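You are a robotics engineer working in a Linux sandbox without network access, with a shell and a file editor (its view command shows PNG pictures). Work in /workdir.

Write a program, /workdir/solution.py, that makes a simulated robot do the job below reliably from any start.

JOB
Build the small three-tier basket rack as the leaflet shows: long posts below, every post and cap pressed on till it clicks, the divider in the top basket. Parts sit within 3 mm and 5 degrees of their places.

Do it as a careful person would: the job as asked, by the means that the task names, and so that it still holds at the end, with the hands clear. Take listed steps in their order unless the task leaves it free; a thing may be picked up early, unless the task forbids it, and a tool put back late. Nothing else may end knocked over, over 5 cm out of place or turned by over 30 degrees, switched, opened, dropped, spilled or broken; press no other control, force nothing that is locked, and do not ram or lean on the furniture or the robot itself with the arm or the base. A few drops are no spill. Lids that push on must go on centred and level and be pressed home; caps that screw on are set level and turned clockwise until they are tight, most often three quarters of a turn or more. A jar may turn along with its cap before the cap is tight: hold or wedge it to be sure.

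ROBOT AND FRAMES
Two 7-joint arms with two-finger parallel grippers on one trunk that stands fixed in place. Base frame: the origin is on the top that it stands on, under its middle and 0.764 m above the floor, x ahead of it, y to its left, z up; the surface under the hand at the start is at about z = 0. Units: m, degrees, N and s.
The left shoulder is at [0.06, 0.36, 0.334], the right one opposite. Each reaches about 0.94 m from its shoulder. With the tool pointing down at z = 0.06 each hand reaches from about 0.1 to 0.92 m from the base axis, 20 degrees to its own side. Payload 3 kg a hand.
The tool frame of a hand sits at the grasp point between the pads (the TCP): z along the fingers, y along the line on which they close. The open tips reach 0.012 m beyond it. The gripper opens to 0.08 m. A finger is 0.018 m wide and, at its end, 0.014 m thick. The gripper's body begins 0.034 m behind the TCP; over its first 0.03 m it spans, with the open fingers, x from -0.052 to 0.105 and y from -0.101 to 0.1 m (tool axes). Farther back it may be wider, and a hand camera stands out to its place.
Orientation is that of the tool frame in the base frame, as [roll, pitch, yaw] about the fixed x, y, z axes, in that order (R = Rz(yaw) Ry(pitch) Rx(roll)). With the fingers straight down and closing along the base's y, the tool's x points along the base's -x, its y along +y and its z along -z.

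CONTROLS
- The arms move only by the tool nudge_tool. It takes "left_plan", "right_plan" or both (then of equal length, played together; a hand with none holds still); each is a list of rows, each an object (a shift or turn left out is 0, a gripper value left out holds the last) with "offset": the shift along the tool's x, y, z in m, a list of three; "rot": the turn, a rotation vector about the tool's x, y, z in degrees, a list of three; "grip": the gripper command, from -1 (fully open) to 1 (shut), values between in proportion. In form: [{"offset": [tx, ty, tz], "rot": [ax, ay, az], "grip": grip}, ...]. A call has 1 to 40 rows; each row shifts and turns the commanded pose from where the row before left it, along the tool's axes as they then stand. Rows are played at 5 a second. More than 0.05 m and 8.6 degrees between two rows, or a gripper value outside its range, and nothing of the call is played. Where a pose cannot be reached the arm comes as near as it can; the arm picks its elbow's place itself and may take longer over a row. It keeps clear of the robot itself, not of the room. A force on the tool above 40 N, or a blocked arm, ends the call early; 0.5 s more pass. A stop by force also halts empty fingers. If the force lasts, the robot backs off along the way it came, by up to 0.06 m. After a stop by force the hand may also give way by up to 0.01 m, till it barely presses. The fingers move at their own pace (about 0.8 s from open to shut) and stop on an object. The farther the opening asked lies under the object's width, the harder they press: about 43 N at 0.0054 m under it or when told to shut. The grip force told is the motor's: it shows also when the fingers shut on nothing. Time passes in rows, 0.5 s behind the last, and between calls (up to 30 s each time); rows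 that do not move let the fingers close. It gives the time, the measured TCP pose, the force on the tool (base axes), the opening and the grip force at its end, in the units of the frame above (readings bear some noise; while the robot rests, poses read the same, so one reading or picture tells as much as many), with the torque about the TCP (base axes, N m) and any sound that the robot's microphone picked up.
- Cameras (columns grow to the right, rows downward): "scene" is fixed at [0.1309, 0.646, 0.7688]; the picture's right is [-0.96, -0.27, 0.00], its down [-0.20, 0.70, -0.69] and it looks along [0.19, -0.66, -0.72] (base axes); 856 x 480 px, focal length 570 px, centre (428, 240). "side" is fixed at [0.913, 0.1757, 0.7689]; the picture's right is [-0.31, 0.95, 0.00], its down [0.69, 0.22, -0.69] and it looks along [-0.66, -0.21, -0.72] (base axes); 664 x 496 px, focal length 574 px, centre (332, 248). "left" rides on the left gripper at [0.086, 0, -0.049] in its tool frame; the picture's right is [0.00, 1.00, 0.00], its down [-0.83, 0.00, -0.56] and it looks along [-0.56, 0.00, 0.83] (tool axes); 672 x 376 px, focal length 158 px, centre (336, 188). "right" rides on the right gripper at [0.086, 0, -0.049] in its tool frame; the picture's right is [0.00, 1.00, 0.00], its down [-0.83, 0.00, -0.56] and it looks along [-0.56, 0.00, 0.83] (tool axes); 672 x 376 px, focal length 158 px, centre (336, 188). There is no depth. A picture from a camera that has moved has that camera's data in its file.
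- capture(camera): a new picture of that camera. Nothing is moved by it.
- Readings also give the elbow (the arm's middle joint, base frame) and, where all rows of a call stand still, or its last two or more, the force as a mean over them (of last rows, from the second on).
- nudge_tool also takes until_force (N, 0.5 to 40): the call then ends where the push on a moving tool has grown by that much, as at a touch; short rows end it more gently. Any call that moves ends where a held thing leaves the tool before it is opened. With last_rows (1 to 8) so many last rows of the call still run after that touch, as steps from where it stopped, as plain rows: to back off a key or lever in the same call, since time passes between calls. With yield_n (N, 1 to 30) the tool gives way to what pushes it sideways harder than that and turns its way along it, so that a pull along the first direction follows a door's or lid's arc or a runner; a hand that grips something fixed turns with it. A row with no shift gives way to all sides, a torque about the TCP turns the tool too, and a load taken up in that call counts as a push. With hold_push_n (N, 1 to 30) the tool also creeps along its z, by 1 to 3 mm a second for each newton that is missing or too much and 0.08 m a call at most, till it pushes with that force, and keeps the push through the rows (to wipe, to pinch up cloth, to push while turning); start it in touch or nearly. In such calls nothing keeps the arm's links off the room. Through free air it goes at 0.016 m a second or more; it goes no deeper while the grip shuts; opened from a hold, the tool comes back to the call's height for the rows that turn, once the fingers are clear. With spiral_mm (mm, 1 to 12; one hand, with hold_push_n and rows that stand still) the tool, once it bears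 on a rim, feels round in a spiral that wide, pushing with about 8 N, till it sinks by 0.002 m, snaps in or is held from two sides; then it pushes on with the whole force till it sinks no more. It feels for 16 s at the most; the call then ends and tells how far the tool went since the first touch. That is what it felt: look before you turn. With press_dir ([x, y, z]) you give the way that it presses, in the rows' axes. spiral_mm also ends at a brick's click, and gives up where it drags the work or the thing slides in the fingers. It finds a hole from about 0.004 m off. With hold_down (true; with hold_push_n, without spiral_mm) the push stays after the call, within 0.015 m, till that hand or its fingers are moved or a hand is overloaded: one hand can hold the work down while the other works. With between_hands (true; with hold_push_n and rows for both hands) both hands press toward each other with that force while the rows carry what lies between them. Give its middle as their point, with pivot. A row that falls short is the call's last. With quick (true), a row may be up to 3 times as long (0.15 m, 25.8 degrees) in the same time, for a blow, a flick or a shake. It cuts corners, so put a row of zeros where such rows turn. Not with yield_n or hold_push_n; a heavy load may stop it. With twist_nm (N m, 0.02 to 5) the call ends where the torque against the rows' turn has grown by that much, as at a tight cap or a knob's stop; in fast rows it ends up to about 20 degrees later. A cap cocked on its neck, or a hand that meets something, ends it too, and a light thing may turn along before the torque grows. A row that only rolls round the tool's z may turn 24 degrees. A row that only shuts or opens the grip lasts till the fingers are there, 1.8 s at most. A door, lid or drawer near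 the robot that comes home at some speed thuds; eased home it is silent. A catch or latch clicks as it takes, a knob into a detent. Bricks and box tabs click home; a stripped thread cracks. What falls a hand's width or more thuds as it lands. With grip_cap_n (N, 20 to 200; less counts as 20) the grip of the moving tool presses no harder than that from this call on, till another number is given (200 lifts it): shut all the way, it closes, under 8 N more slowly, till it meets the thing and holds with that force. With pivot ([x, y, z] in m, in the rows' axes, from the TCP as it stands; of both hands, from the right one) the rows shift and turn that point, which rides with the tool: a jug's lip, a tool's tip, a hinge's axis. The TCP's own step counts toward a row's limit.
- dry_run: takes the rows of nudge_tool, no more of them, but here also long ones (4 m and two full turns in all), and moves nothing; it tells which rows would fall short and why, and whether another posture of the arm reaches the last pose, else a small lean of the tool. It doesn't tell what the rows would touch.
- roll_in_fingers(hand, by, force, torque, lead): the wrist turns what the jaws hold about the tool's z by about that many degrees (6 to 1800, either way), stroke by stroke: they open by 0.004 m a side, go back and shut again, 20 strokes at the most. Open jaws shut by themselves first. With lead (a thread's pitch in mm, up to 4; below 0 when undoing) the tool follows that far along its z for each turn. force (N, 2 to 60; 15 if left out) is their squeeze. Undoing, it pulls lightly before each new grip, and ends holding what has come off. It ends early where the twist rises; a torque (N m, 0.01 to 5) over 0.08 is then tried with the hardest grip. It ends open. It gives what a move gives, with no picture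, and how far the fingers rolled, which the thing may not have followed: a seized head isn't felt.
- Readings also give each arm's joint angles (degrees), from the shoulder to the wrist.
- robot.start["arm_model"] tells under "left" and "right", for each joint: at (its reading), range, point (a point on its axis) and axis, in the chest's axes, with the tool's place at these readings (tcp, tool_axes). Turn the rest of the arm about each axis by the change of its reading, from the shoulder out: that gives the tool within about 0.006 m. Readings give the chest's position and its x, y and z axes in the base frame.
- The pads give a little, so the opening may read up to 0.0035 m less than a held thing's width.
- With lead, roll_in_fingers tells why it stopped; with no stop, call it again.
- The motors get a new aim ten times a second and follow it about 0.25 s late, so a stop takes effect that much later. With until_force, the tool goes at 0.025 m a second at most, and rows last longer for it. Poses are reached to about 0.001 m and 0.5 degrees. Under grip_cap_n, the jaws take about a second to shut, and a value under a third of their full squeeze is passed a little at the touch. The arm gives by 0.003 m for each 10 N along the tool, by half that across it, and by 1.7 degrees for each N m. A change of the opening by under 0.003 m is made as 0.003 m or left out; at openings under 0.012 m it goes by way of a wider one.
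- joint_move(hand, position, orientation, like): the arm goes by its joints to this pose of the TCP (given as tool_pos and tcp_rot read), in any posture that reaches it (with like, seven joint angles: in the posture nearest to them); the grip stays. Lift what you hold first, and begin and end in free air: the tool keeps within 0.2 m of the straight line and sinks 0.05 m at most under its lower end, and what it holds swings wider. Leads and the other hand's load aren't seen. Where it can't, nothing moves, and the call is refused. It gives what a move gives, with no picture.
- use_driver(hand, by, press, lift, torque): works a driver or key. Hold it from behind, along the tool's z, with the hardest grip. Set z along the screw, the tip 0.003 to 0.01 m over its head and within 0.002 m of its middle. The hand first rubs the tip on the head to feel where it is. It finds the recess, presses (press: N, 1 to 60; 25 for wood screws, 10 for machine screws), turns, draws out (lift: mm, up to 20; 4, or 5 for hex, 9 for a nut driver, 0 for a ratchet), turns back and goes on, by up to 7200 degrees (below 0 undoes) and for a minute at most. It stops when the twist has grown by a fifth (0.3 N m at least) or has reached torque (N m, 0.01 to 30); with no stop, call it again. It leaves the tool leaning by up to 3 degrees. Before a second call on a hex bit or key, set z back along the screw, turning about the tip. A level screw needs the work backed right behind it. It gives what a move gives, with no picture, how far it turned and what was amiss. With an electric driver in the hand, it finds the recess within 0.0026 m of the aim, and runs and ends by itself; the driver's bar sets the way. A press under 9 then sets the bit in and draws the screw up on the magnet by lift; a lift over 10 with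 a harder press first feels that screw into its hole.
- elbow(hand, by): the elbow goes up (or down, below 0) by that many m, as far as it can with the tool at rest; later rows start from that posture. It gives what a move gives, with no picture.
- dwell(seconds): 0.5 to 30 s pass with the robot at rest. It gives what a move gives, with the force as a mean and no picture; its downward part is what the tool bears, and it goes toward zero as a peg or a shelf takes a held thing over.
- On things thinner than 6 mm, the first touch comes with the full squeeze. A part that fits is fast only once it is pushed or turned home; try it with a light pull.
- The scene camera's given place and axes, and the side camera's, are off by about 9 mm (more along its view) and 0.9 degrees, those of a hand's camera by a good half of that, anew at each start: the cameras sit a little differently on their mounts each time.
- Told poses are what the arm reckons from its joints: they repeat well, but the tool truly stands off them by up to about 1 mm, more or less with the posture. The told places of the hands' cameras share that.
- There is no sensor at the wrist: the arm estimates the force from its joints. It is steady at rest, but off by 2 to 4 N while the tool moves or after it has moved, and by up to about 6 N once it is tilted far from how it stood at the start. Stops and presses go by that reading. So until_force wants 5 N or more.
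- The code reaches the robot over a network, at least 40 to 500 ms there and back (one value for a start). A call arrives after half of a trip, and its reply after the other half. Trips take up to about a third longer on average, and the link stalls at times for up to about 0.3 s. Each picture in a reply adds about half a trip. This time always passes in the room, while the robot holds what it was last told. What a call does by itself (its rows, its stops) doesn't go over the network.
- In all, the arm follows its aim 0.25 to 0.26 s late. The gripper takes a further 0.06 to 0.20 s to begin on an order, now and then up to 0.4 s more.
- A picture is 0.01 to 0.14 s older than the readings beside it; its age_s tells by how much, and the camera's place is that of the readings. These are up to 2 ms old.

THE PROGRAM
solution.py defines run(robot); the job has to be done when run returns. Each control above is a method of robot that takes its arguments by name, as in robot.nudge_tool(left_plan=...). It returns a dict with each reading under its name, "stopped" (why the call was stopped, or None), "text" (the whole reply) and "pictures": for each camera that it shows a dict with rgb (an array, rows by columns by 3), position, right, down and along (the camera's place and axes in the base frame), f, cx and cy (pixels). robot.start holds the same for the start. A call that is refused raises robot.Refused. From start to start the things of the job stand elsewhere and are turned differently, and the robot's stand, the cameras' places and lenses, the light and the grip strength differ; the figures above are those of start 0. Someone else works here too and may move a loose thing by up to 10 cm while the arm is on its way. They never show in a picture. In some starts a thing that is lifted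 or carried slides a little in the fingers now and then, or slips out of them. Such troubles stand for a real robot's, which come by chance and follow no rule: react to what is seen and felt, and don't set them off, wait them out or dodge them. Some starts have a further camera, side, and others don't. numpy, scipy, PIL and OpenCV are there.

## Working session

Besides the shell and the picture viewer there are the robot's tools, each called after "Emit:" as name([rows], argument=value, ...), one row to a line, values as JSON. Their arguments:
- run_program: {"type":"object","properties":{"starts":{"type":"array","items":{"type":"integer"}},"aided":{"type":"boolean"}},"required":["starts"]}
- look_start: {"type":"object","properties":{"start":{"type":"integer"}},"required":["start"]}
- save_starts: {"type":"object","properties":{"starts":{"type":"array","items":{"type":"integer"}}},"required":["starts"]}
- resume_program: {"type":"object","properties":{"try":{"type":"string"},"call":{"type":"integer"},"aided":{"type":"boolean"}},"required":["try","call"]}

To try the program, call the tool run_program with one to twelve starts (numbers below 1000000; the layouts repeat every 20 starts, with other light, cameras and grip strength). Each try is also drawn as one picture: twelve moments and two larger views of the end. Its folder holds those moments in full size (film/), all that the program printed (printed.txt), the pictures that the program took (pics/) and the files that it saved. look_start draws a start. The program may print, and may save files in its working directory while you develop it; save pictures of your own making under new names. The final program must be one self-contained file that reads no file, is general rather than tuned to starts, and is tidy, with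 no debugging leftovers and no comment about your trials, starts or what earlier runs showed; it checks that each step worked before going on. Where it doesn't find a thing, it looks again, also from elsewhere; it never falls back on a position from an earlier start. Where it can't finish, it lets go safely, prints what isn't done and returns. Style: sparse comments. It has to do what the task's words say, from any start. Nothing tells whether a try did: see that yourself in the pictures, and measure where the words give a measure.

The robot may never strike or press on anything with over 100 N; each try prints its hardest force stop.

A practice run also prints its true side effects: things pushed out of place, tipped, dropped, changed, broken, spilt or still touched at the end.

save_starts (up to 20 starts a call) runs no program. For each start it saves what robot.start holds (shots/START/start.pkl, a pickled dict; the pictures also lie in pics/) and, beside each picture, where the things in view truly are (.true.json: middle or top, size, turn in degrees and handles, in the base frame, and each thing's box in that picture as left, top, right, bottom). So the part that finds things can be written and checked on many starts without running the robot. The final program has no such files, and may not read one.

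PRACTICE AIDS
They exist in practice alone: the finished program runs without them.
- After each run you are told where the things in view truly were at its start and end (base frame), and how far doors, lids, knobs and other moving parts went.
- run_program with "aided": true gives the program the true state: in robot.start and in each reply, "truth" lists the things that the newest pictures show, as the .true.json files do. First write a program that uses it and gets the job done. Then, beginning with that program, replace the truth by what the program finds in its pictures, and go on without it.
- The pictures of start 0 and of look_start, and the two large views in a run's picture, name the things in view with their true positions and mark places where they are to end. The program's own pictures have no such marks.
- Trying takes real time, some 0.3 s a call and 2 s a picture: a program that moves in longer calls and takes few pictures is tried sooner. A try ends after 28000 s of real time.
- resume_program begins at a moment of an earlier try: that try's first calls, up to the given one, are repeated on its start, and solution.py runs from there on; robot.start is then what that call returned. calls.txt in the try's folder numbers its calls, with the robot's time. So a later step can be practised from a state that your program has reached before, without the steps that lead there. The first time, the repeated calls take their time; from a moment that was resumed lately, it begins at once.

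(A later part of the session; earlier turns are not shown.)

```bash
cd /workdir && cat src/f_job.py | head -520
```

```text
GRIPPED = {'long post': 0.0148, 'short post': 0.0148, 'cap': 0.0177, 'basket': 0.003, 'footed basket': 0.003,
           'divider': 0.003}
ENTRY = {'long post': PEG, 'short post': SPIGOT - BOSS, 'cap': SPIGOT - BOSS, 'basket': SPIGOT, 'divider': 0.030}
SEARCH = [(0, 0), (0, 0), (1.2, 0), (-1.2, 0), (0, 1.0), (0, -1.0), (2.4, 0), (-2.4, 0)]
SEATED = {'long post': 0.005, 'short post': 0.005, 'cap': 0.005, 'basket': 0.0025, 'divider': 0.003}
ATTEMPTS, SIDE_MOVES = 10, 12


class Job:
    def __init__(self, robot):
        self.link = Link(robot)
        self.world = World([Arm(self.link, 'left'), Arm(self.link, 'right')])
        self.arm = self.helper = self.held = self.hold = self.grasped = self.spot = self.trying = None
        self.tours, self.side_moves, self.errand = 0, Counter(), False

    # Getting about

    def park(self, arm):
        rest = pose((0.40, 0.62 * arm.side, 0.5), pointing(30 * arm.side))
        way = self.route(arm, rest, arm.opening) if self.world.board else None
        arm.move(way[0] if way else raised(arm.aim, max(0.36 - arm.aim[2, 3], 0.001)))
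        for goal in way[1:-2] if way else ():
            arm.cross(goal)
        arm.cross(rest)
        # With the shoulder square, the other hand can come closest to it.
        arm.take_posture(arm.solve([rest], arm.joints + arm.joints[0] * np.array([-1, 0, 1, 0, 0, 0, 0]))[0][0])

    def use(self, arm):
        """Makes this the working arm, with the other one out of the way."""
        for other in (self.helper, self.arm):
            if other not in (arm, None):
                self.park(other)
        self.arm, self.helper = arm, None

    def load(self):
        """The box round the held part, in the tool's axes."""
        if self.held:
            corners = apply(self.hold, self.held.shape.vertices)
            return corners.min(0), corners.max(0)
        return None

    def route(self, arm, goal, opening):
        """Up, across and down to the goal, by the lowest way that has room; None if there is none."""
        start, load = arm.aim, self.load() if arm is self.arm else None
        room = self.world.room(self.held, more=[a.skin(a.T) for a in (self.arm, self.helper) if a not in (arm, None)])
        under = np.vstack([box(*b) for b in HAND + finger_boxes(opening) + [load] if b])
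        step = difference(goal, start)
        if np.linalg.norm(step[:2]) < 0.012 and np.linalg.norm(step[3:]) < 0.15:
            return [goal]
        lowest = self.world.clearance() - min((under @ T[2, :3]).min() for T in (start, goal))
        middle = (start[:3, 3] + goal[:3, 3]) / 2
        # Near the arms' columns there may be no room to turn, so ways round by the open middle are tried too.
        detours = [[]] + [[pose((x, y, 0), T[:3, :3])] for x, y in ((0.38, middle[1]), (0.38, 0)) for T in (goal, start)]
        levels = np.arange(min(max(min(start[2, 3], goal[2, 3]), lowest), 0.55), 0.56, 0.025)

        def lifted(T):
            poses = [raised(T, max(z - T[2, 3], 0)) for z in levels]
            highest = np.flatnonzero(arm.solve(poses)[3] > 6).max(initial=0)
            return [poses[min(i, highest)] for i in range(len(poses))]

        for stops in (list(stops) for detour in detours for stops in zip(*map(lifted, (start, *detour, goal)))):
            path = [T for A, B in zip(stops, stops[1:]) for T in arm.between(A, B)]
            if np.isfinite(room.strain(arm, path[:-1] or path, opening, load, 0.012)).all():
                return stops + [goal]
        return None

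    def follow(self, way, opening=None):
        arm = self.arm
        for i, goal in enumerate(way):
            if 0 < i == len(way) - 1 and self.world.missing() and goal[2, 3] < arm.aim[2, 3] - 0.01:
                if not arm.descend(goal[2, 3]):
                    raise Trouble('the hand met something on its way down')
            elif len(way) == 1 or np.linalg.norm(difference(goal, arm.aim)) > 0.002:
                (arm.cross if 0 < i < len(way) - 1 else arm.move)(goal, opening=opening)

    def travel(self, goal, opening=None):
        way = self.route(self.arm, goal, self.arm.opening if opening is None else opening)
        if way is None:
            raise Trouble(f'no free way for the {self.arm.name} arm')
        self.follow(way, opening)

    # Looking

    def look(self):
        """A picture of the scene. What is in the hand is measured in it first, and then left out."""
        view, part = self.arm.look(), self.held
        if part:
            self.check_grip()
            part.T = view.tool @ self.grasped
            fit_held(view, part, self.world.parts)
            self.hold = inverse(view.tool) @ part.T
            view.free *= view.uncovered(part.hulls, 4)
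        return view

    def look_from(self, poses):
        """A picture from the first of the poses that has room; none if none has."""
        opening = self.arm.opening if self.held else 0.08
        strains = self.world.room(self.held).strain(self.arm, poses, opening, self.load(), 0.015)
        for goal, strain in zip(poses, strains):
            way = self.route(self.arm, goal, opening) if strain < 4 and goal[2, 3] > self.world.clearance() else None
            if way:
                self.follow(way, None if self.held else opening)
                return [self.look()]
        return []

    def look_down(self, spot, yaw, pitch=0):
        return self.look_from([pose((*spot[:2], z + 0.08 * bool(self.held)), pointing(yaw, pitch))
                               for z in (0.18, 0.22, 0.27, 0.32, 0.37)])

    def tour(self, arm):
        """Pictures of the board's middle and of the end that is far from this arm; each tour sees it anew."""
        self.use(arm)
        variant = (0, 1, -1)[self.tours // 2 % 3]
        self.tours += 1
        far, middle, near = apply(self.world.board.T, [(0.03 + 0.04 * variant, (0.03 * variant - 0.22) * arm.side, 0),
                                                       (0.02 + 0.04 * variant, 0, 0), (-0.03, 0, 0)])
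        yaws = (np.array([30, -90, -210]) + 30 * variant) * arm.side
        stops = [(far, yaw) for yaw in yaws] + [(middle, yaw) for yaw in yaws[::-1]] + [(middle, 0, 30), (near, 0, -15)]
        return [view for stop in stops for view in self.look_down(*stop)]

    def first_survey(self):
        """Finds the board and the baskets, and calibrates both hand cameras on them."""
        world, views = self.world, []
        for arm in world.arms:
            self.park(arm)
        self.use(world.arms[0])
        for y in (0.2, 0.0, -0.2):
            self.arm.cross(pose((0.38, y, 0.38), pointing(0, 25)), opening=0.08)
            views.append(self.arm.look())
        learn_wood(self.arm.camera, views)
        world.board = Board(views)
        for arm in world.arms:
            seen = self.tour(arm)
            learn_wood(arm.camera, seen)
            views += seen
        spots = [T for T in basket_spots(views, 0.057) if world.board.margin(T[:3, 3]) > -0.03]
        if len(spots) < 3:
            raise Trouble('not all baskets are in sight')
        baskets, cameras = [Part('basket', T) for T in spots[:3]], [arm.camera for arm in world.arms]
        fit([Body([b], (10, 10, 4, 0.5, 0.5, 5)) for b in baskets], views, baskets, (12, 12, 8, 8, 5, 5, 3, 2), cameras)
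        baskets.sort(key=lambda b: -b.T[2, 3])
        baskets = [standing(kind, b.T) for kind, b in zip(('footed basket', 'basket', 'basket'), baskets)]
        fit([resting(b) for b in baskets], views, baskets, (3, 2, 2), cameras)
        if min(share(baskets, [v for v in views if v.camera is c], baskets) for c in cameras) < 0.55:
            raise Trouble('the hand cameras do not agree about the baskets')
        for view in views:
            view.grade()
        world.board = Board(views)
        world.board.find_leaflet(views, unhidden(views, baskets))
        world.rack, world.loose = baskets[:1], baskets[1:]
        world.loose += find_standing(views, world.board, world.parts, world.missing())
        world.note_holders()
        self.find(views)

    def track_rack(self, views, reaches=(5, 3, 2, 2), tilt=0.25):
        """Measures the rack's place; tells how well it shows there."""
        rack = self.world.rack
        level = standing('footed basket', rack[0].T).T @ inverse(rack[0].T)
        for part in rack:
            part.T = level @ part.T
        fit([Body(rack, (4, 4, 0.5 + tilt, tilt, tilt, 2))], views, self.world.parts, reaches)
        return share(rack, views, self.world.parts)

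    def refind_rack(self, views):
        """Measures the rack, and looks whether it has been moved if it shows badly; False if it is nowhere."""
        world, rack = self.world, self.world.rack
        top = max((p for p in rack if p.shape.pink), key=lambda p: p.T[2, 3])
        best = self.track_rack(views), [p.T for p in rack]
        shape, was = [inverse(top.T) @ p.T for p in rack], rack[0].T
        for spot, spin in product(basket_spots(views, top.T[2, 3]) if best[0] < 0.6 else (), spins('basket')):
            if not any(p.covers(spot[:3, 3]) for p in world.loose if p is not self.held):
                for part, T in zip(rack, shape):
                    part.T = spot @ spin @ T
                sure, moved = self.track_rack(views, reaches=(8, 5, 3, 2)), difference(rack[0].T, was)
                sure -= 0.3 * np.linalg.norm(moved[:2]) + 0.01 * abs(moved[5])
                if sure > max(best[0], 0.4):
                    best = sure, [p.T for p in rack]
        for part, T in zip(rack, best[1]):
            part.T = T
        return best[0] > 0.35

    def update(self, views):
        """Measures the known parts anew and forgets those that are gone; False if the rack does not show."""
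        world = self.world
        for part in [p for p in world.loose if p is not self.held]:
            close, part.cleared_at = nearest(views, part.middle, 8), None
            fit([resting(part)], close, world.parts, (4, 2, 2))
            if absent([part], close, world.parts, 0.4):
                world.loose.remove(part)
        if not self.refind_rack(views):
            return False
        for part in [p for p in world.rack if p.kind == world.to_do[0][0] and p.kind in ROUND and not p.clicked]:
            if absent([part], nearest(views, part.middle, 8), world.parts):
                world.detach(part)
        return True

    def find(self, views):
        """Finds the missing parts, and counts to the rack any that sits in an open place."""
        world, known = self.world, len(self.world.loose)
        world.loose += find_standing(views, world.board, world.parts, world.missing())
        world.loose += find_fallen(views, world.board, world.parts, world.missing())
        for part in world.loose[known:]:
            self.sight(part, views)
            self.adopt(part)

    def sight(self, part, views):
        """Settles how a part lies, from these pictures and the earlier ones of it."""
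        part.sightings = nearest(part.sightings + views, part.middle, 6)
        if part.kind == 'cap':
            right_way_up(part, part.sightings, self.world.parts)
        bed(part, part.sightings, self.world.parts)

    def adopt(self, part):
        kind, slots = self.world.to_do[0]
        for place in [T @ spin for T in slots for spin in spins(kind)] if part.kind == kind else ():
            if apart(kind, self.world.rack[0].T @ place, part.T) < SEATED[kind]:
                self.world.attach(part, place)
                return True
        return False

    def look_round(self):
        """Pictures from three sides of the spot under the hand."""
        board = self.world.board.T
        here = apply(board, np.clip(apply(inverse(board), self.arm.T[:3, 3]), (-0.03, -0.25, 0), (0.05, 0.25, 0)))
        return [view for yaw in (30, -90, -210) for view in self.look_down(here, yaw * self.arm.side)]

    def survey(self, unsure=None):
        """Looks round from where the hand is, and all over if something is missing."""
        world = self.world
        if not world.rack:
            return self.first_survey()
        views = self.look_round()
        if unsure:
            world.loose.remove(unsure)
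        rack_shows = self.update(views)
        if rack_shows and world.missing():
            self.find(views)
        if (not rack_shows or world.missing()) and not self.held:
            views += [view for arm in sorted(world.arms, key=lambda a: a is not self.arm) for view in self.tour(arm)]
            self.update(views)
            self.find(views)
            if not self.update(views):
                raise Trouble('the rack is not to be found')

    # Taking and setting

    def approach(self, move):
        """Brings the fingers over a part and measures it from there."""
        arm, part, world = move.arm, move.part, self.world
        self.use(arm)
        for _ in range(3):
            goal, was = part.T @ move.grasp.T, part.T
            self.trying = goal
            self.travel(raised(goal, part.span[1] + 0.026 - goal[2, 3]), move.grasp.opening)
            view = arm.look()
            fit([resting(*world.group(part))], [view], world.parts, (6, 4, 2, 2))
            if absent(world.group(part), [view], world.parts):
                raise Trouble(f'the {part.kind} is no longer where it was')
            if part.kind == 'cap' and (part.fallen or part.sightings):
                self.recheck(part, view)
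            if apart(part.kind, part.T, was) < 0.005:
                break
        arm.take_posture(arm.solve([arm.T])[0][0])

    def recheck(self, cap, view):
        """Makes sure from close by that a cap has its foot where it seemed to."""
        twin = Part('cap', cap.T)
        right_way_up(twin, [view] + cap.sightings[:3], [p for p in self.world.parts if p is not cap])
        if twin.T[:3, 2] @ cap.T[:3, 2] < 0.8:
            cap.T, self.trying = twin.T, None
            self.sight(cap, [view])
            raise Trouble('the cap lies otherwise than it seemed')

    def seize(self, move):
        """Lowers the fingers round a part and shuts them; returns its pose in the tool's axes."""
        arm, part, goal = move.arm, move.part, move.part.T @ move.grasp.T
        arm.settle(raised(goal, arm.T[2, 3] - goal[2, 3] - 0.008), 0.0008)
        if not arm.descend(goal[2, 3] + arm.aim[2, 3] - arm.T[2, 3]):
            raise Trouble(f'the fingers met something at the {part.kind}')
        arm.settle(goal, 0.0008)
        by_edges = part.kind == 'divider' and part.fallen
        if by_edges:
            arm.sink(0.003, 5, step=0.0005)
        width = DIVIDER_HEIGHT - 0.001 if by_edges else GRIPPED[part.kind]
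        arm.grip(0, 20 if by_edges else 200)
        if not -min(0.003, width / 2) < arm.opening - width < (0.01 if self.errand and part.fallen else 0.002):
            arm.grip(move.grasp.opening)
            raise Trouble(f'the fingers did not shut on the {part.kind} as they should')
        return centred(part.kind, inverse(arm.T) @ part.T, move.grasp.T)

    def take(self, move):
        part, fallen = move.part, move.part.fallen
        self.approach(move)
        self.hold = self.grasped = self.seize(move)
        self.held, self.spot, part.sightings = part, move.spot if self.errand else part.T, []
        move.arm.rise(0.03)
        self.check_grip()
        if fallen:
            self.look()

    def hand_over(self):
        """Passes a post or the divider that was picked up lying to the other hand, which takes its top."""
        giver, part, world = self.arm, self.held, self.world
        self.trying = world.meeting(giver, part, inverse(self.hold))
        self.travel(self.trying)
        self.look()
        move = world.taking_over(giver, giver.T, part, part.T)
        if not np.isfinite(move.cost):
            raise Trouble(f'the other hand cannot get at the {part.kind}')
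        taker, above = move.arm, raised(part.T @ move.grasp.T, 0.06)
        self.arm, self.helper, self.held = taker, giver, None
        try:
            self.travel(above, move.grasp.opening)
            self.hold = self.grasped = self.seize(move)
        except Trouble:
            self.arm, self.helper = giver, taker
            taker.rise(max(above[2, 3] - taker.aim[2, 3], 0.001))
            raise
        finally:
            self.held = part
        self.spot = pose((*self.spot[:2, 3], BOARD_Z))
        giver.grip(giver.opening + 0.025)
        giver.line(giver.aim @ pose(UP * -0.08), step=0.02)
        self.use(taker)
        self.check_grip()

    def gripped(self):
        return self.arm.opening > GRIPPED[self.held.kind] / 2

    def check_grip(self):
        kind = self.held.kind
        if not self.gripped():
            raise Trouble(f'the {kind} has left the fingers')
        if 'post' in kind and self.arm.opening < GRIPPED[kind] - 0.003:
            slid = LENGTH[kind] - inverse(self.grasped)[2, 3]
            if slid > 0.001:
                self.hold = self.grasped = self.grasped @ pose(UP * -slid)
                self.errand = True
                raise Trouble(f'the {kind} has slid down to its spigot')

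    def shift(self, move):
        """Slides a loose basket or the rack along the board."""
        arm, handle, by = move.arm, move.part, (move.spot - move.part.T)[:3, 3]
        self.approach(move)
        self.seize(move)
        start = arm.T
        try:
            arm.line(shifted(raised(arm.aim, 0.001), by), step=0.005, until_force=14)
            arm.ease()
        finally:
            for part in self.world.group(handle):
                part.T = shifted(part.T, (arm.T - start)[:3, 3] * (1, 1, 0))
            arm.grip(move.grasp.opening)
        arm.rise(0.05)
        self.survey()

    def roll(self, move):
        """Rolls a part a little way under the shut fingertips."""
        arm, part, by = move.arm, move.part, (move.spot - move.part.T)[:3, 3]
        self.approach(move)
        arm.settle(raised(part.T @ move.grasp.T, 0.005), 0.001)
        if not arm.sink(0.01, 5, step=0.001):
            arm.line(raised(arm.aim, -0.002))
            arm.line(shifted(arm.aim, by), step=0.003, until_force=12)
        arm.rise(0.035)
        self.survey(unsure=part)

    def let_go(self):
        arm, part = self.arm, self.held
        part.T = arm.T @ self.hold
        arm.ease()
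        arm.grip(max(OPENING[part.kind], arm.opening + 0.009))
        self.held = None
        arm.rise(part.span[1] + 0.035 - arm.T[2, 3])

    def put_down(self, spot=None):
        """Puts the held part on the board: at that pose, or wherever there is room, or where it was meant to go."""
        arm, part, world = self.arm, self.held, self.world
        if spot is None:
            spot = world.free_spot(arm, part, inverse(self.hold))[1]
        if spot is None:
            spot = self.spot
        self.trying = spot @ inverse(self.hold)
        self.travel(raised(self.trying, 0.025))
        self.look()
        goal, steady = spot @ inverse(self.hold), lean(spot) < 1 and self.hold[2, 2] < -0.8
        arm.move(raised(goal, 0.02))
        if arm.descend(goal[2, 3] + 0.004):
            arm.sink(0.012, 5, step=0.001)
        self.let_go()
        part.T = settled(part, spot).T
        if not steady:
            return self.survey(unsure=part)
        views = [arm.look()]
        fit([resting(part)], views, world.parts, (6, 4, 2, 2))
        if absent([part], views, world.parts):
            raise Trouble(f'the {part.kind} does not rest where it was left')

    def hover(self, place, height):
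        """Brings the held part that high over its place, with an eye on the rack; tells how well the rack shows."""
        arm, world, hold = self.arm, self.world, self.hold
        bulky = self.held.kind == 'basket'

        def tool(height):
            return raised(world.rack[0].T @ place, height) @ inverse(self.hold)

        def check(views):
            clear = self.track_rack(views)
            if absent(world.rack, views, world.parts, 0.42):
                raise Trouble('the rack is no longer where it was')
            if np.linalg.norm(difference(self.hold, hold)[3:]) > 0.1:
                raise Trouble(f'the {self.held.kind} has swung in the fingers')
            return clear

        if bulky:
            across = (world.rack[0].T[:3, 3] - tool(0)[:3, 3]) * (1, 1, 0)
            check(self.look_from([shifted(tool(height + h), across * k) for k in (1.3, 0.9) for h in (0.045, 0.075)]))
            self.travel(tool(height + 0.03))
            if not arm.descend(tool(height)[2, 3]):
                raise Trouble('the basket met something over the rack')
            self.look()
            return 0.0
        self.travel(tool(height))
        return check([self.look()])

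    def start_on(self, place):
        """Lowers the held part till it has begun to go onto its place on the rack."""
        arm, part, rack = self.arm, self.held, self.world.rack
        entry = ENTRY[part.kind]
        self.trying = rack[0].T @ place @ inverse(self.hold)
        over = max(p.span[1] for p in rack) + 0.012 - (rack[0].T @ place)[2, 3]
        if 'post' in part.kind and over > 0.05:
            self.hover(place, over)
        for offset in SEARCH:
            clear = self.hover(place, entry + 0.016)
            goal = shifted(rack[0].T @ place @ inverse(self.hold), upright(arm.T)[:3, :2] @ offset * 1e-3)
            arm.settle(raised(goal, entry + 0.010), 0.001)
            arm.settle(raised(goal, entry + 0.0035), 0.0004)
            free, hold = arm.push, self.hold
            if arm.sink(0.008, 6, step=0.0006) and arm.push < free + 4:
                # On a miss the rack may tip instead of pushing back, so a picture has to confirm it.
                view = self.look()
                steady = not clear or self.track_rack([view], tilt=3) > 0.7 * clear
                off = difference(part.T, rack[0].T @ place)
                if steady and np.linalg.norm(off[:2]) < 0.004 and off[2] < entry - 0.001 and np.linalg.norm(off[3:5]) < 0.08:
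                    self.hold = hold
                    return
            self.check_grip()
            arm.rise(0.02, step=0.004)
        raise Trouble(f'the {part.kind} does not go on')

    def open_place(self):
        """The easiest open place on the rack for the part as it is held; None if it can be brought to none."""
        world, (kind, slots) = self.world, self.world.to_do[0]
        targets = [world.rack[0].T @ T for T in slots]
        cost, k, spin = world.put(world.room(self.held), self.arm, kind, targets, inverse(self.hold), spare=-0.001)
        return slots[k] @ spin if np.isfinite(cost) and kind == self.held.kind else None

    def mount(self):
        """Brings the held part to one of its open places and pushes it home."""
        arm, part, world = self.arm, self.held, self.world
        kind, clicks, place = part.kind, self.link.clicks, self.open_place()
        if place is None:
            raise Trouble(f'there is no room to set the {kind} as it is held')
        self.start_on(place)
        for _ in range(3):
            left = difference(arm.T @ self.hold, world.rack[0].T @ place)[2]
            if left < SEATED[kind] or arm.push > 12 or arm.sink(left + 0.001, 5, step=0.0015):
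                break
        # The bare footed basket would tip under a push on one corner; its posts are pressed in pairs.
        if kind in ('short post', 'cap') and self.link.clicks == clicks and self.hold[2, 2] < -0.6:
            if not arm.press(30, 0.004) and arm.push < 6:
                raise Trouble(f'the {kind} meets nothing to go onto')
        part.clicked = self.link.clicks > clicks
        self.let_go()
        if kind in ROUND:
            world.attach(part, place)
            views = [arm.look()]
            self.track_rack(views)
            if not part.clicked and absent([part], views, world.parts):
                raise Trouble(f'the {kind} does not stay on')
            return
        views = self.look_round()
        self.track_rack(views)
        part.T = max((part.T, world.rack[0].T @ place), key=lambda T: self.bears_out(part, T, views))
        if self.bears_out(part, part.T, views) < 0.3 or not self.adopt(part):
            world.loose.remove(part)
            raise Trouble(f'the {kind} does not sit in its place')

    def bears_out(self, part, T, views):
        """Fits the part, starting from that pose, and tells how well it shows."""
        part.T = T
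        fit([adrift(part)], views, self.world.parts, (4, 2, 2))
        return share([part], views, self.world.parts)

    def press_pair(self, part):
        """Presses a post or cap home while the other hand holds down the opposite corner."""
        world = self.world
        opposite = max((p for p in world.rack if p.kind == part.kind), key=lambda p: np.linalg.norm(p.middle - part.middle))
        touches = world.touch_both([part, opposite])
        if not touches:
            raise Trouble(f'the hands cannot both get at the {part.kind}s')
        for arm, _, goal in sorted(touches, key=lambda t: t[0] is not self.arm):
            if arm is not self.arm:
                self.arm, self.helper = arm, self.arm
            self.trying = goal
            self.travel(raised(goal, 0.02), 0.0)
        for arm, one, goal in touches:
            arm.settle(raised(goal, 0.004), 0.001)
            if arm.sink(0.008, 5, step=0.001) and arm.push < 3:
                raise Trouble(f'the {one.kind} is not under the fingers')
        for arm, one, _ in touches:
            if not one.clicked:
                one.clicked = arm.press(35, 0.004)
                one.presses += not one.clicked and arm.push > 30
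                arm.ease()
                if one.presses > 1:
                    print(f'A {one.kind} goes no deeper under a firm push, though no click was heard.')
                    one.clicked = True
```

```bash
cd /workdir && sed -n 520,620p src/f_job.py; cat src/d_arm.py
```

```text
                    one.clicked = True
        for arm, _, _ in touches:
            arm.rise(0.025)
        self.track_rack([self.look()])
        if not (part.clicked and opposite.clicked):
            raise Trouble(f'a {part.kind} did not click')

    def step(self):
        world = self.world
        kind, slots = world.to_do[0]
        if not slots:
            unclicked = [p for p in world.rack if p.kind in ROUND and not p.clicked]
            return self.press_pair(unclicked[0]) if unclicked else world.to_do.pop(0)
        if not self.held:
            move = self.choose()
            self.errand = move.spot is not None
            self.side_moves[len(world.rack)] += self.errand
            if move.slides:
                return self.shift(move) if move.grasp.opening else self.roll(move)
            self.take(move)
            planned = held_as(move.part.kind, move.grasp.T)
            if self.errand and not top_is_free(move.part.kind, planned):
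                return self.put_down(move.spot if apart(move.part.kind, self.hold, inverse(planned)) < 0.004 else None)
        if self.errand:
            self.hand_over()
            self.errand = self.open_place() is None
        return self.put_down() if self.errand else self.mount()

    def choose(self):
        """The next move: strays are seen to and caps cleared away before the rack grows round them."""
        world, (kind, slots) = self.world, self.world.to_do[0]
        aside = self.side_moves[len(world.rack)] < SIDE_MOVES
        strays = world.strays()
        wanted = [p for p in world.loose if p.kind == kind and p not in strays]
        wanted = [p for p in wanted if world.rack[0].covers(apply(p.T, p.shape.skin)).mean() > 0.2] or wanted
        move = (aside and next(filter(None, map(world.rescuing_move, strays)), None)
                or aside and len(slots) == len(CORNERS) and world.clearing_move()
                or world.mounting_move([p for p in wanted if not p.fallen], self.arm)
                or aside and next(filter(None, map(world.rescuing_move, wanted)), None))
        if not move:
            # What was found after a mishap may have been seen wrongly, so it is looked for anew.
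            world.loose = [p for p in world.loose if p.kind != kind or not p.sightings]
            raise Trouble(f'no {kind} is within reach')
        return move

    def back_off(self):
        if self.held and not self.gripped():
            self.world.loose.remove(self.held)
            self.held = None
        for arm in filter(None, (self.helper, self.arm)):
            arm.aim = arm.T
            arm.rise(np.clip(0.3 - arm.T[2, 3], 0.02, 0.04))
        if self.arm:
            self.use(self.arm)

    def recover(self, regrip):
        self.back_off()
        self.survey()
        part = self.held
        if part and part.kind != 'divider' and (regrip or self.errand):
            self.put_down()
            self.survey()

    def build(self):
        world, setbacks = self.world, Counter()
        while world.to_do and setbacks[len(world.rack)] < ATTEMPTS:
            try:
                self.recover(regrip=setbacks[len(world.rack)] % 2 == 0)
                while world.to_do:
                    self.step()
            except (Trouble, self.link.robot.Refused) as trouble:
                print(f'Looking again: {trouble}.')
                setbacks[len(world.rack)] += 1
                if self.trying is not None:
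                    world.shunned.append(self.trying)
                self.trying = None

    def finish(self):
        """Puts down what is still held, takes the hands away and tells what is left undone."""
        for action in (self.back_off, lambda: self.held and self.put_down(), lambda: self.use(None)):
            try:
                action()
            except (Trouble, self.link.robot.Refused) as trouble:
                print(f'While clearing up: {trouble}.')
        left = [f'{kind} ({len(slots) or "not pressed home"})' for kind, slots in self.world.to_do]
        print('Not done: ' + ', '.join(left) + '.' if left else 'The rack is built.')


def run(robot):
    job = Job(robot)
    job.build()
    job.finish()

class Arm:
    def __init__(self, link, name):
        self.link, self.name = link, name
        self.side = 1 if name == 'left' else -1
        self.camera = Camera()
        start = link.reply
        model = start['arm_model'][name]
        chest = pose(start['chest position'], np.array(start['chest axes']).T)
        self.zero, self.range = np.array(model['at']), np.array(model['range'])
        # The robot stops short of a straight elbow.
        self.range[3, 0] = 24
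        self.points, self.axes = apply(chest, model['point']), unit(np.array(model['axis']) @ chest[:3, :3].T)
        self.tip = chest @ pose(model['tcp'], np.array(model['tool_axes']).T)
        self.bias = np.zeros(3)
        self.aim = self.T

    def reading(self, key):
        return self.link.reply[f'{self.name}_{key}']

    @property
    def T(self):
        return pose(self.bias + self.reading('tool_pos'), turn('xyz', self.reading('tcp_rot')))

    @property
    def joints(self):
        return np.array(self.reading('joint angles'))

    @property
    def opening(self):
        return self.reading('gripper_width')

    @property
    def push(self):
        return self.reading('ft_force')[2]

    def forward(self, q):
        """Joint points, joint axes and tool poses for many postures at once."""
        R, p = np.tile(np.eye(3), (len(q), 1, 1)), np.zeros((len(q), 3))
        points, axes = [], []
        for point, axis, angle in zip(self.points, self.axes, np.radians(q - self.zero).T):
            points.append(R @ point + p)
            axes.append(R @ axis)
            R = R @ Rotation.from_rotvec(angle[:, None] * axis).as_matrix()
            p = points[-1] - R @ point
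        return np.stack(points, 1), np.stack(axes, 1), R @ self.tip[:3, 3] + p, R @ self.tip[:3, :3]

    def solve(self, poses, seed=None):
        """Elbow-up postures for many tool poses, the joints' points and axes, and the room (degrees) to the stops."""
        poses = np.asarray(poses)
        q = np.tile([0.0, -10.0, 0.0, 135.0, 0.0, 55.0, 0.0], (len(poses), 1))
        outward = poses[:, :3, 3] - 0.2 * poses[:, :3, 2] - self.points[0]
        bearing = np.degrees(np.arctan2(outward[:, 1], outward[:, 0]))
        q[:, 0], q[:, 2] = -self.side * 0.75 * bearing, -self.side * 0.25 * bearing
        yaw = np.degrees(np.arctan2(-poses[:, 0, 1], poses[:, 1, 1]))
        middle = self.range[6].mean()
        q[:, 6] = (self.side * (yaw - bearing) - middle + 180) % 360 - 180 + middle
        if seed is not None:
            q[:] = seed
        for _ in range(12):
            points, axes, p, R = self.forward(q)
            error = np.c_[poses[:, :3, 3] - p,
                          0.3 * Rotation.from_matrix(poses[:, :3, :3] @ R.transpose(0, 2, 1)).as_rotvec()]
            J = np.concatenate([np.cross(axes, p[:, None] - points), 0.3 * axes], 2)
            step = J @ np.linalg.solve(J.transpose(0, 2, 1) @ J + 1e-4 * np.eye(6), error[..., None])
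            q += np.clip(np.degrees(step[..., 0]), -20, 20)
        room = np.minimum(q - self.range[:, 0], self.range[:, 1] - q).min(1)
        return q, points, axes, np.where(np.linalg.norm(error, axis=1) < 0.002, room, -90.0)

    def balls(self, joints, axes):
        """The middles of balls that cover the wrist and the forearm, whose end juts out to the inner side."""
        wrist, back, inward = joints[:, 4], joints[:, 3] - joints[:, 4], -self.side * axes[:, 5]
        heel = joints[:, 6] + axes[:, 6] * ((wrist - joints[:, 6]) * axes[:, 6]).sum(1, keepdims=True)
        forearm = [(0, 0), (0, 0.04), (0, 0.08), (0.18, 0.065), (0.18, 0.02), (0.36, 0.035), (0.55, 0), (0.75, 0), (1, 0)]
        return np.stack([wrist + back * s + inward * d for s, d in forearm]
                        + [(wrist + heel) / 2, heel, (heel + joints[:, 6]) / 2, joints[:, 6]], 1)

    def skin(self, T):
        """Points on the hand, the wrist and the forearm, with the tool at T."""
        ball = np.array(lathe([(0.06 * np.cos(a), 0.06 * np.sin(a)) for a in np.linspace(-1.3, 1.3, 7)], sides=14))
        hand = np.vstack([Solid(box(*b), 0.01).edges[:, 0] for b in HAND + finger_boxes(self.opening)])
        return np.vstack([apply(T, hand)] + [ball + middle for middle in self.balls(*self.solve([T])[1:3])[0]])

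    def between(self, A, B):
        """Tool poses from A to B, turning about the vertical the way that the wrist allows."""
        twist = Rotation.from_matrix(B[:3, :3] @ A[:3, :3].T).as_quat()
        yaw = (np.degrees(2 * np.arctan2(twist[2], twist[3])) + 180) % 360 - 180
        if abs(yaw) > 20:
            q = self.solve([A, B])[0]
            wanted = self.side * (q[1] - q[0]) @ np.array([-1, 0, -1, 0, 0, 0, 1])
            yaw += 360 * round((wanted - yaw) / 360)
        rest = Rotation.from_matrix(turn('z', -yaw) @ B[:3, :3] @ A[:3, :3].T).as_rotvec()
        shift = B[:3, 3] - A[:3, 3]
        n = int(max(np.linalg.norm(shift) / 0.035, (abs(yaw) + np.degrees(np.linalg.norm(rest))) / 8)) + 1
        return [pose(A[:3, 3] + shift * s, turn('z', yaw * s) @ Rotation.from_rotvec(rest * s).as_matrix() @ A[:3, :3])
                for s in np.arange(1, n + 1) / n]

    def rows(self, poses):
        rows = []
        for A, B in zip([self.aim] + poses, poses):
            step = inverse(A) @ B
            rows.append({'offset': step[:3, 3].tolist(),
                         'rot': Rotation.from_matrix(step[:3, :3]).as_rotvec(degrees=True).tolist()})
        return rows

    def play(self, poses, opening=None, **options):
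        """Runs through the poses; False where the arm was stopped."""
        start = self.aim
        for i in range(0, len(poses), 40):
            rows = self.rows(poses[i:i + 40])
            if opening is not None:
                rows[0]['grip'] = float(np.clip(1 - opening / 0.04, -1, 1))
            reply = self.link.call('nudge_tool', **{f'{self.name}_plan': rows}, **options)
            self.aim = poses[i:i + 40][-1]
            if 'leant on' in reply['text'] and poses[-1][2, 3] <= start[2, 3]:
                self.aim = self.T
                raise Trouble(f'the {self.name} arm touched something')
            if reply['stopped']:
                self.aim = self.T
                return False
        return True

    def line(self, goal, step=0.035, **options):
        error = difference(goal, self.aim)
        n = int(max(np.linalg.norm(error[:3]) / step, np.degrees(np.linalg.norm(error[3:])) / 8)) + 1
        return self.play([displaced(self.aim, error * s) for s in np.arange(1, n + 1) / n], **options)

    def move(self, goal, **options):
        """Moves straight through free air, and goes back if it cannot get there."""
        start = self.T
        for _ in range(2):
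            if not self.play(self.between(self.aim, goal) + [goal], **options):
                raise Trouble(f'{self.name} arm: {self.link.reply["stopped"]}')
            error = difference(goal, self.T)
            miss = max(np.linalg.norm(error[:3]), 0.15 * np.linalg.norm(error[3:]))
            if miss > 0.003:
                self.aim = self.T
            if miss < 0.003 or miss < 0.015 and self.line(goal):
                return
            self.take_posture(self.solve([self.T])[0][0])
        self.play(self.between(self.aim, start))
        self.aim = self.T
        raise Trouble(f'the {self.name} arm falls short')

    def cross(self, goal, **options):
        """A long move, in stages; the elbow wanders on the way and is brought back after each."""
        poses = self.between(self.aim, goal)
        changes = abs(np.diff(self.solve([self.aim] + poses)[0][:, :6], axis=0)).max(1)
        effort = np.cumsum(np.clip(changes / 40, 1 / 14, 0.5))
        for end in np.linspace(0, effort[-1], int(effort[-1]) + 2)[1:]:
            self.move(poses[np.searchsorted(effort, end)], **options)
            self.take_posture(self.solve([self.T])[0][0])

    def take_posture(self, joints):
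        """Swings the elbow to where the plans expect it, if the robot finds a way there."""
        if abs(joints - self.joints).max() > 8:
            try:
                reply = self.link.call('joint_move', hand=self.name, position=list(self.reading('tool_pos')),
                                       orientation=list(self.reading('tcp_rot')), like=list(map(float, joints)))
            except self.link.robot.Refused:
                return
            self.aim = self.T
            if reply['stopped']:
                raise Trouble(f'{self.name} arm: {reply["stopped"]}')

    def settle(self, goal, within):
        """Steers to the goal, making up for the joints' friction."""
        free = self.push
        for gain in (1.0, 1.0, 0.8, 0.6, 0.8, 0.6, 0.8):
            error = difference(goal, self.T)
            if np.linalg.norm(error * (1, 1, 0.4, 0.05, 0.05, 0.05)) < within:
                break
            if not self.line(displaced(self.aim, error * gain), step=0.015) or self.push > free + 8:
                raise Trouble(f'the {self.name} hand met something')

    def sink(self, depth, force, step=0.004):
        """Goes straight down till it meets that force; False if it does."""
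        return self.line(raised(self.aim, -depth), step=step, until_force=force)

    def descend(self, z):
        """Goes straight down to that height; False if something is in the way, felt twice."""
        return self.sink(self.aim[2, 3] - z, 9) or self.sink(self.aim[2, 3] - z, 6, step=0.002)

    def rise(self, height, step=0.012):
        goal = raised(self.aim, height)
        if not any(self.line(goal, step=step) for _ in range(3)):
            raise Trouble(f'the {self.name} hand is caught')

    def ease(self):
        """Takes the push off without leaving the spot."""
        self.line(displaced(self.aim, difference(self.T, self.aim) * 0.9), step=0.02)

    def press(self, most, travel):
        """Pushes straight down, harder and harder, till there is a click; False if none comes."""
        start, clicks = self.T, self.link.clicks
        while self.link.clicks == clicks and self.push < most and self.T[2, 3] > start[2, 3] - travel:
            # The arm gives sideways under load, which would tip the rack.
            steady = displaced(self.aim, difference(start, self.T) * (1, 1, 0, 1, 1, 1))
            if not self.line(raised(steady, -0.0014 if self.push < most - 8 else -0.0008)):
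                break
        return self.link.clicks > clicks

    def grip(self, opening, most=200):
        return self.play([self.aim], opening, grip_cap_n=most)

    def look(self):
        """Takes a picture, and from then on reckons the tool's place as the camera does."""
        view = View(self.link.robot.capture(camera=self.name)['pictures'][self.name], self.camera, self.opening)
        change = view.tool[:3, 3] - self.T[:3, 3]
        self.bias, self.aim = self.bias + change, shifted(self.aim, change)
        return view


class Link:
    """The robot, its latest readings, and the clicks it has heard."""

    def __init__(self, robot):
        self.robot, self.reply, self.clicks = robot, robot.start, 0

    def call(self, control, **arguments):
        self.reply = getattr(self.robot, control)(**arguments)
        self.clicks += any(line.startswith('heard') and ('snap' in line or 'click' in line)
                           for line in self.reply['text'].splitlines())
        return self.reply
```

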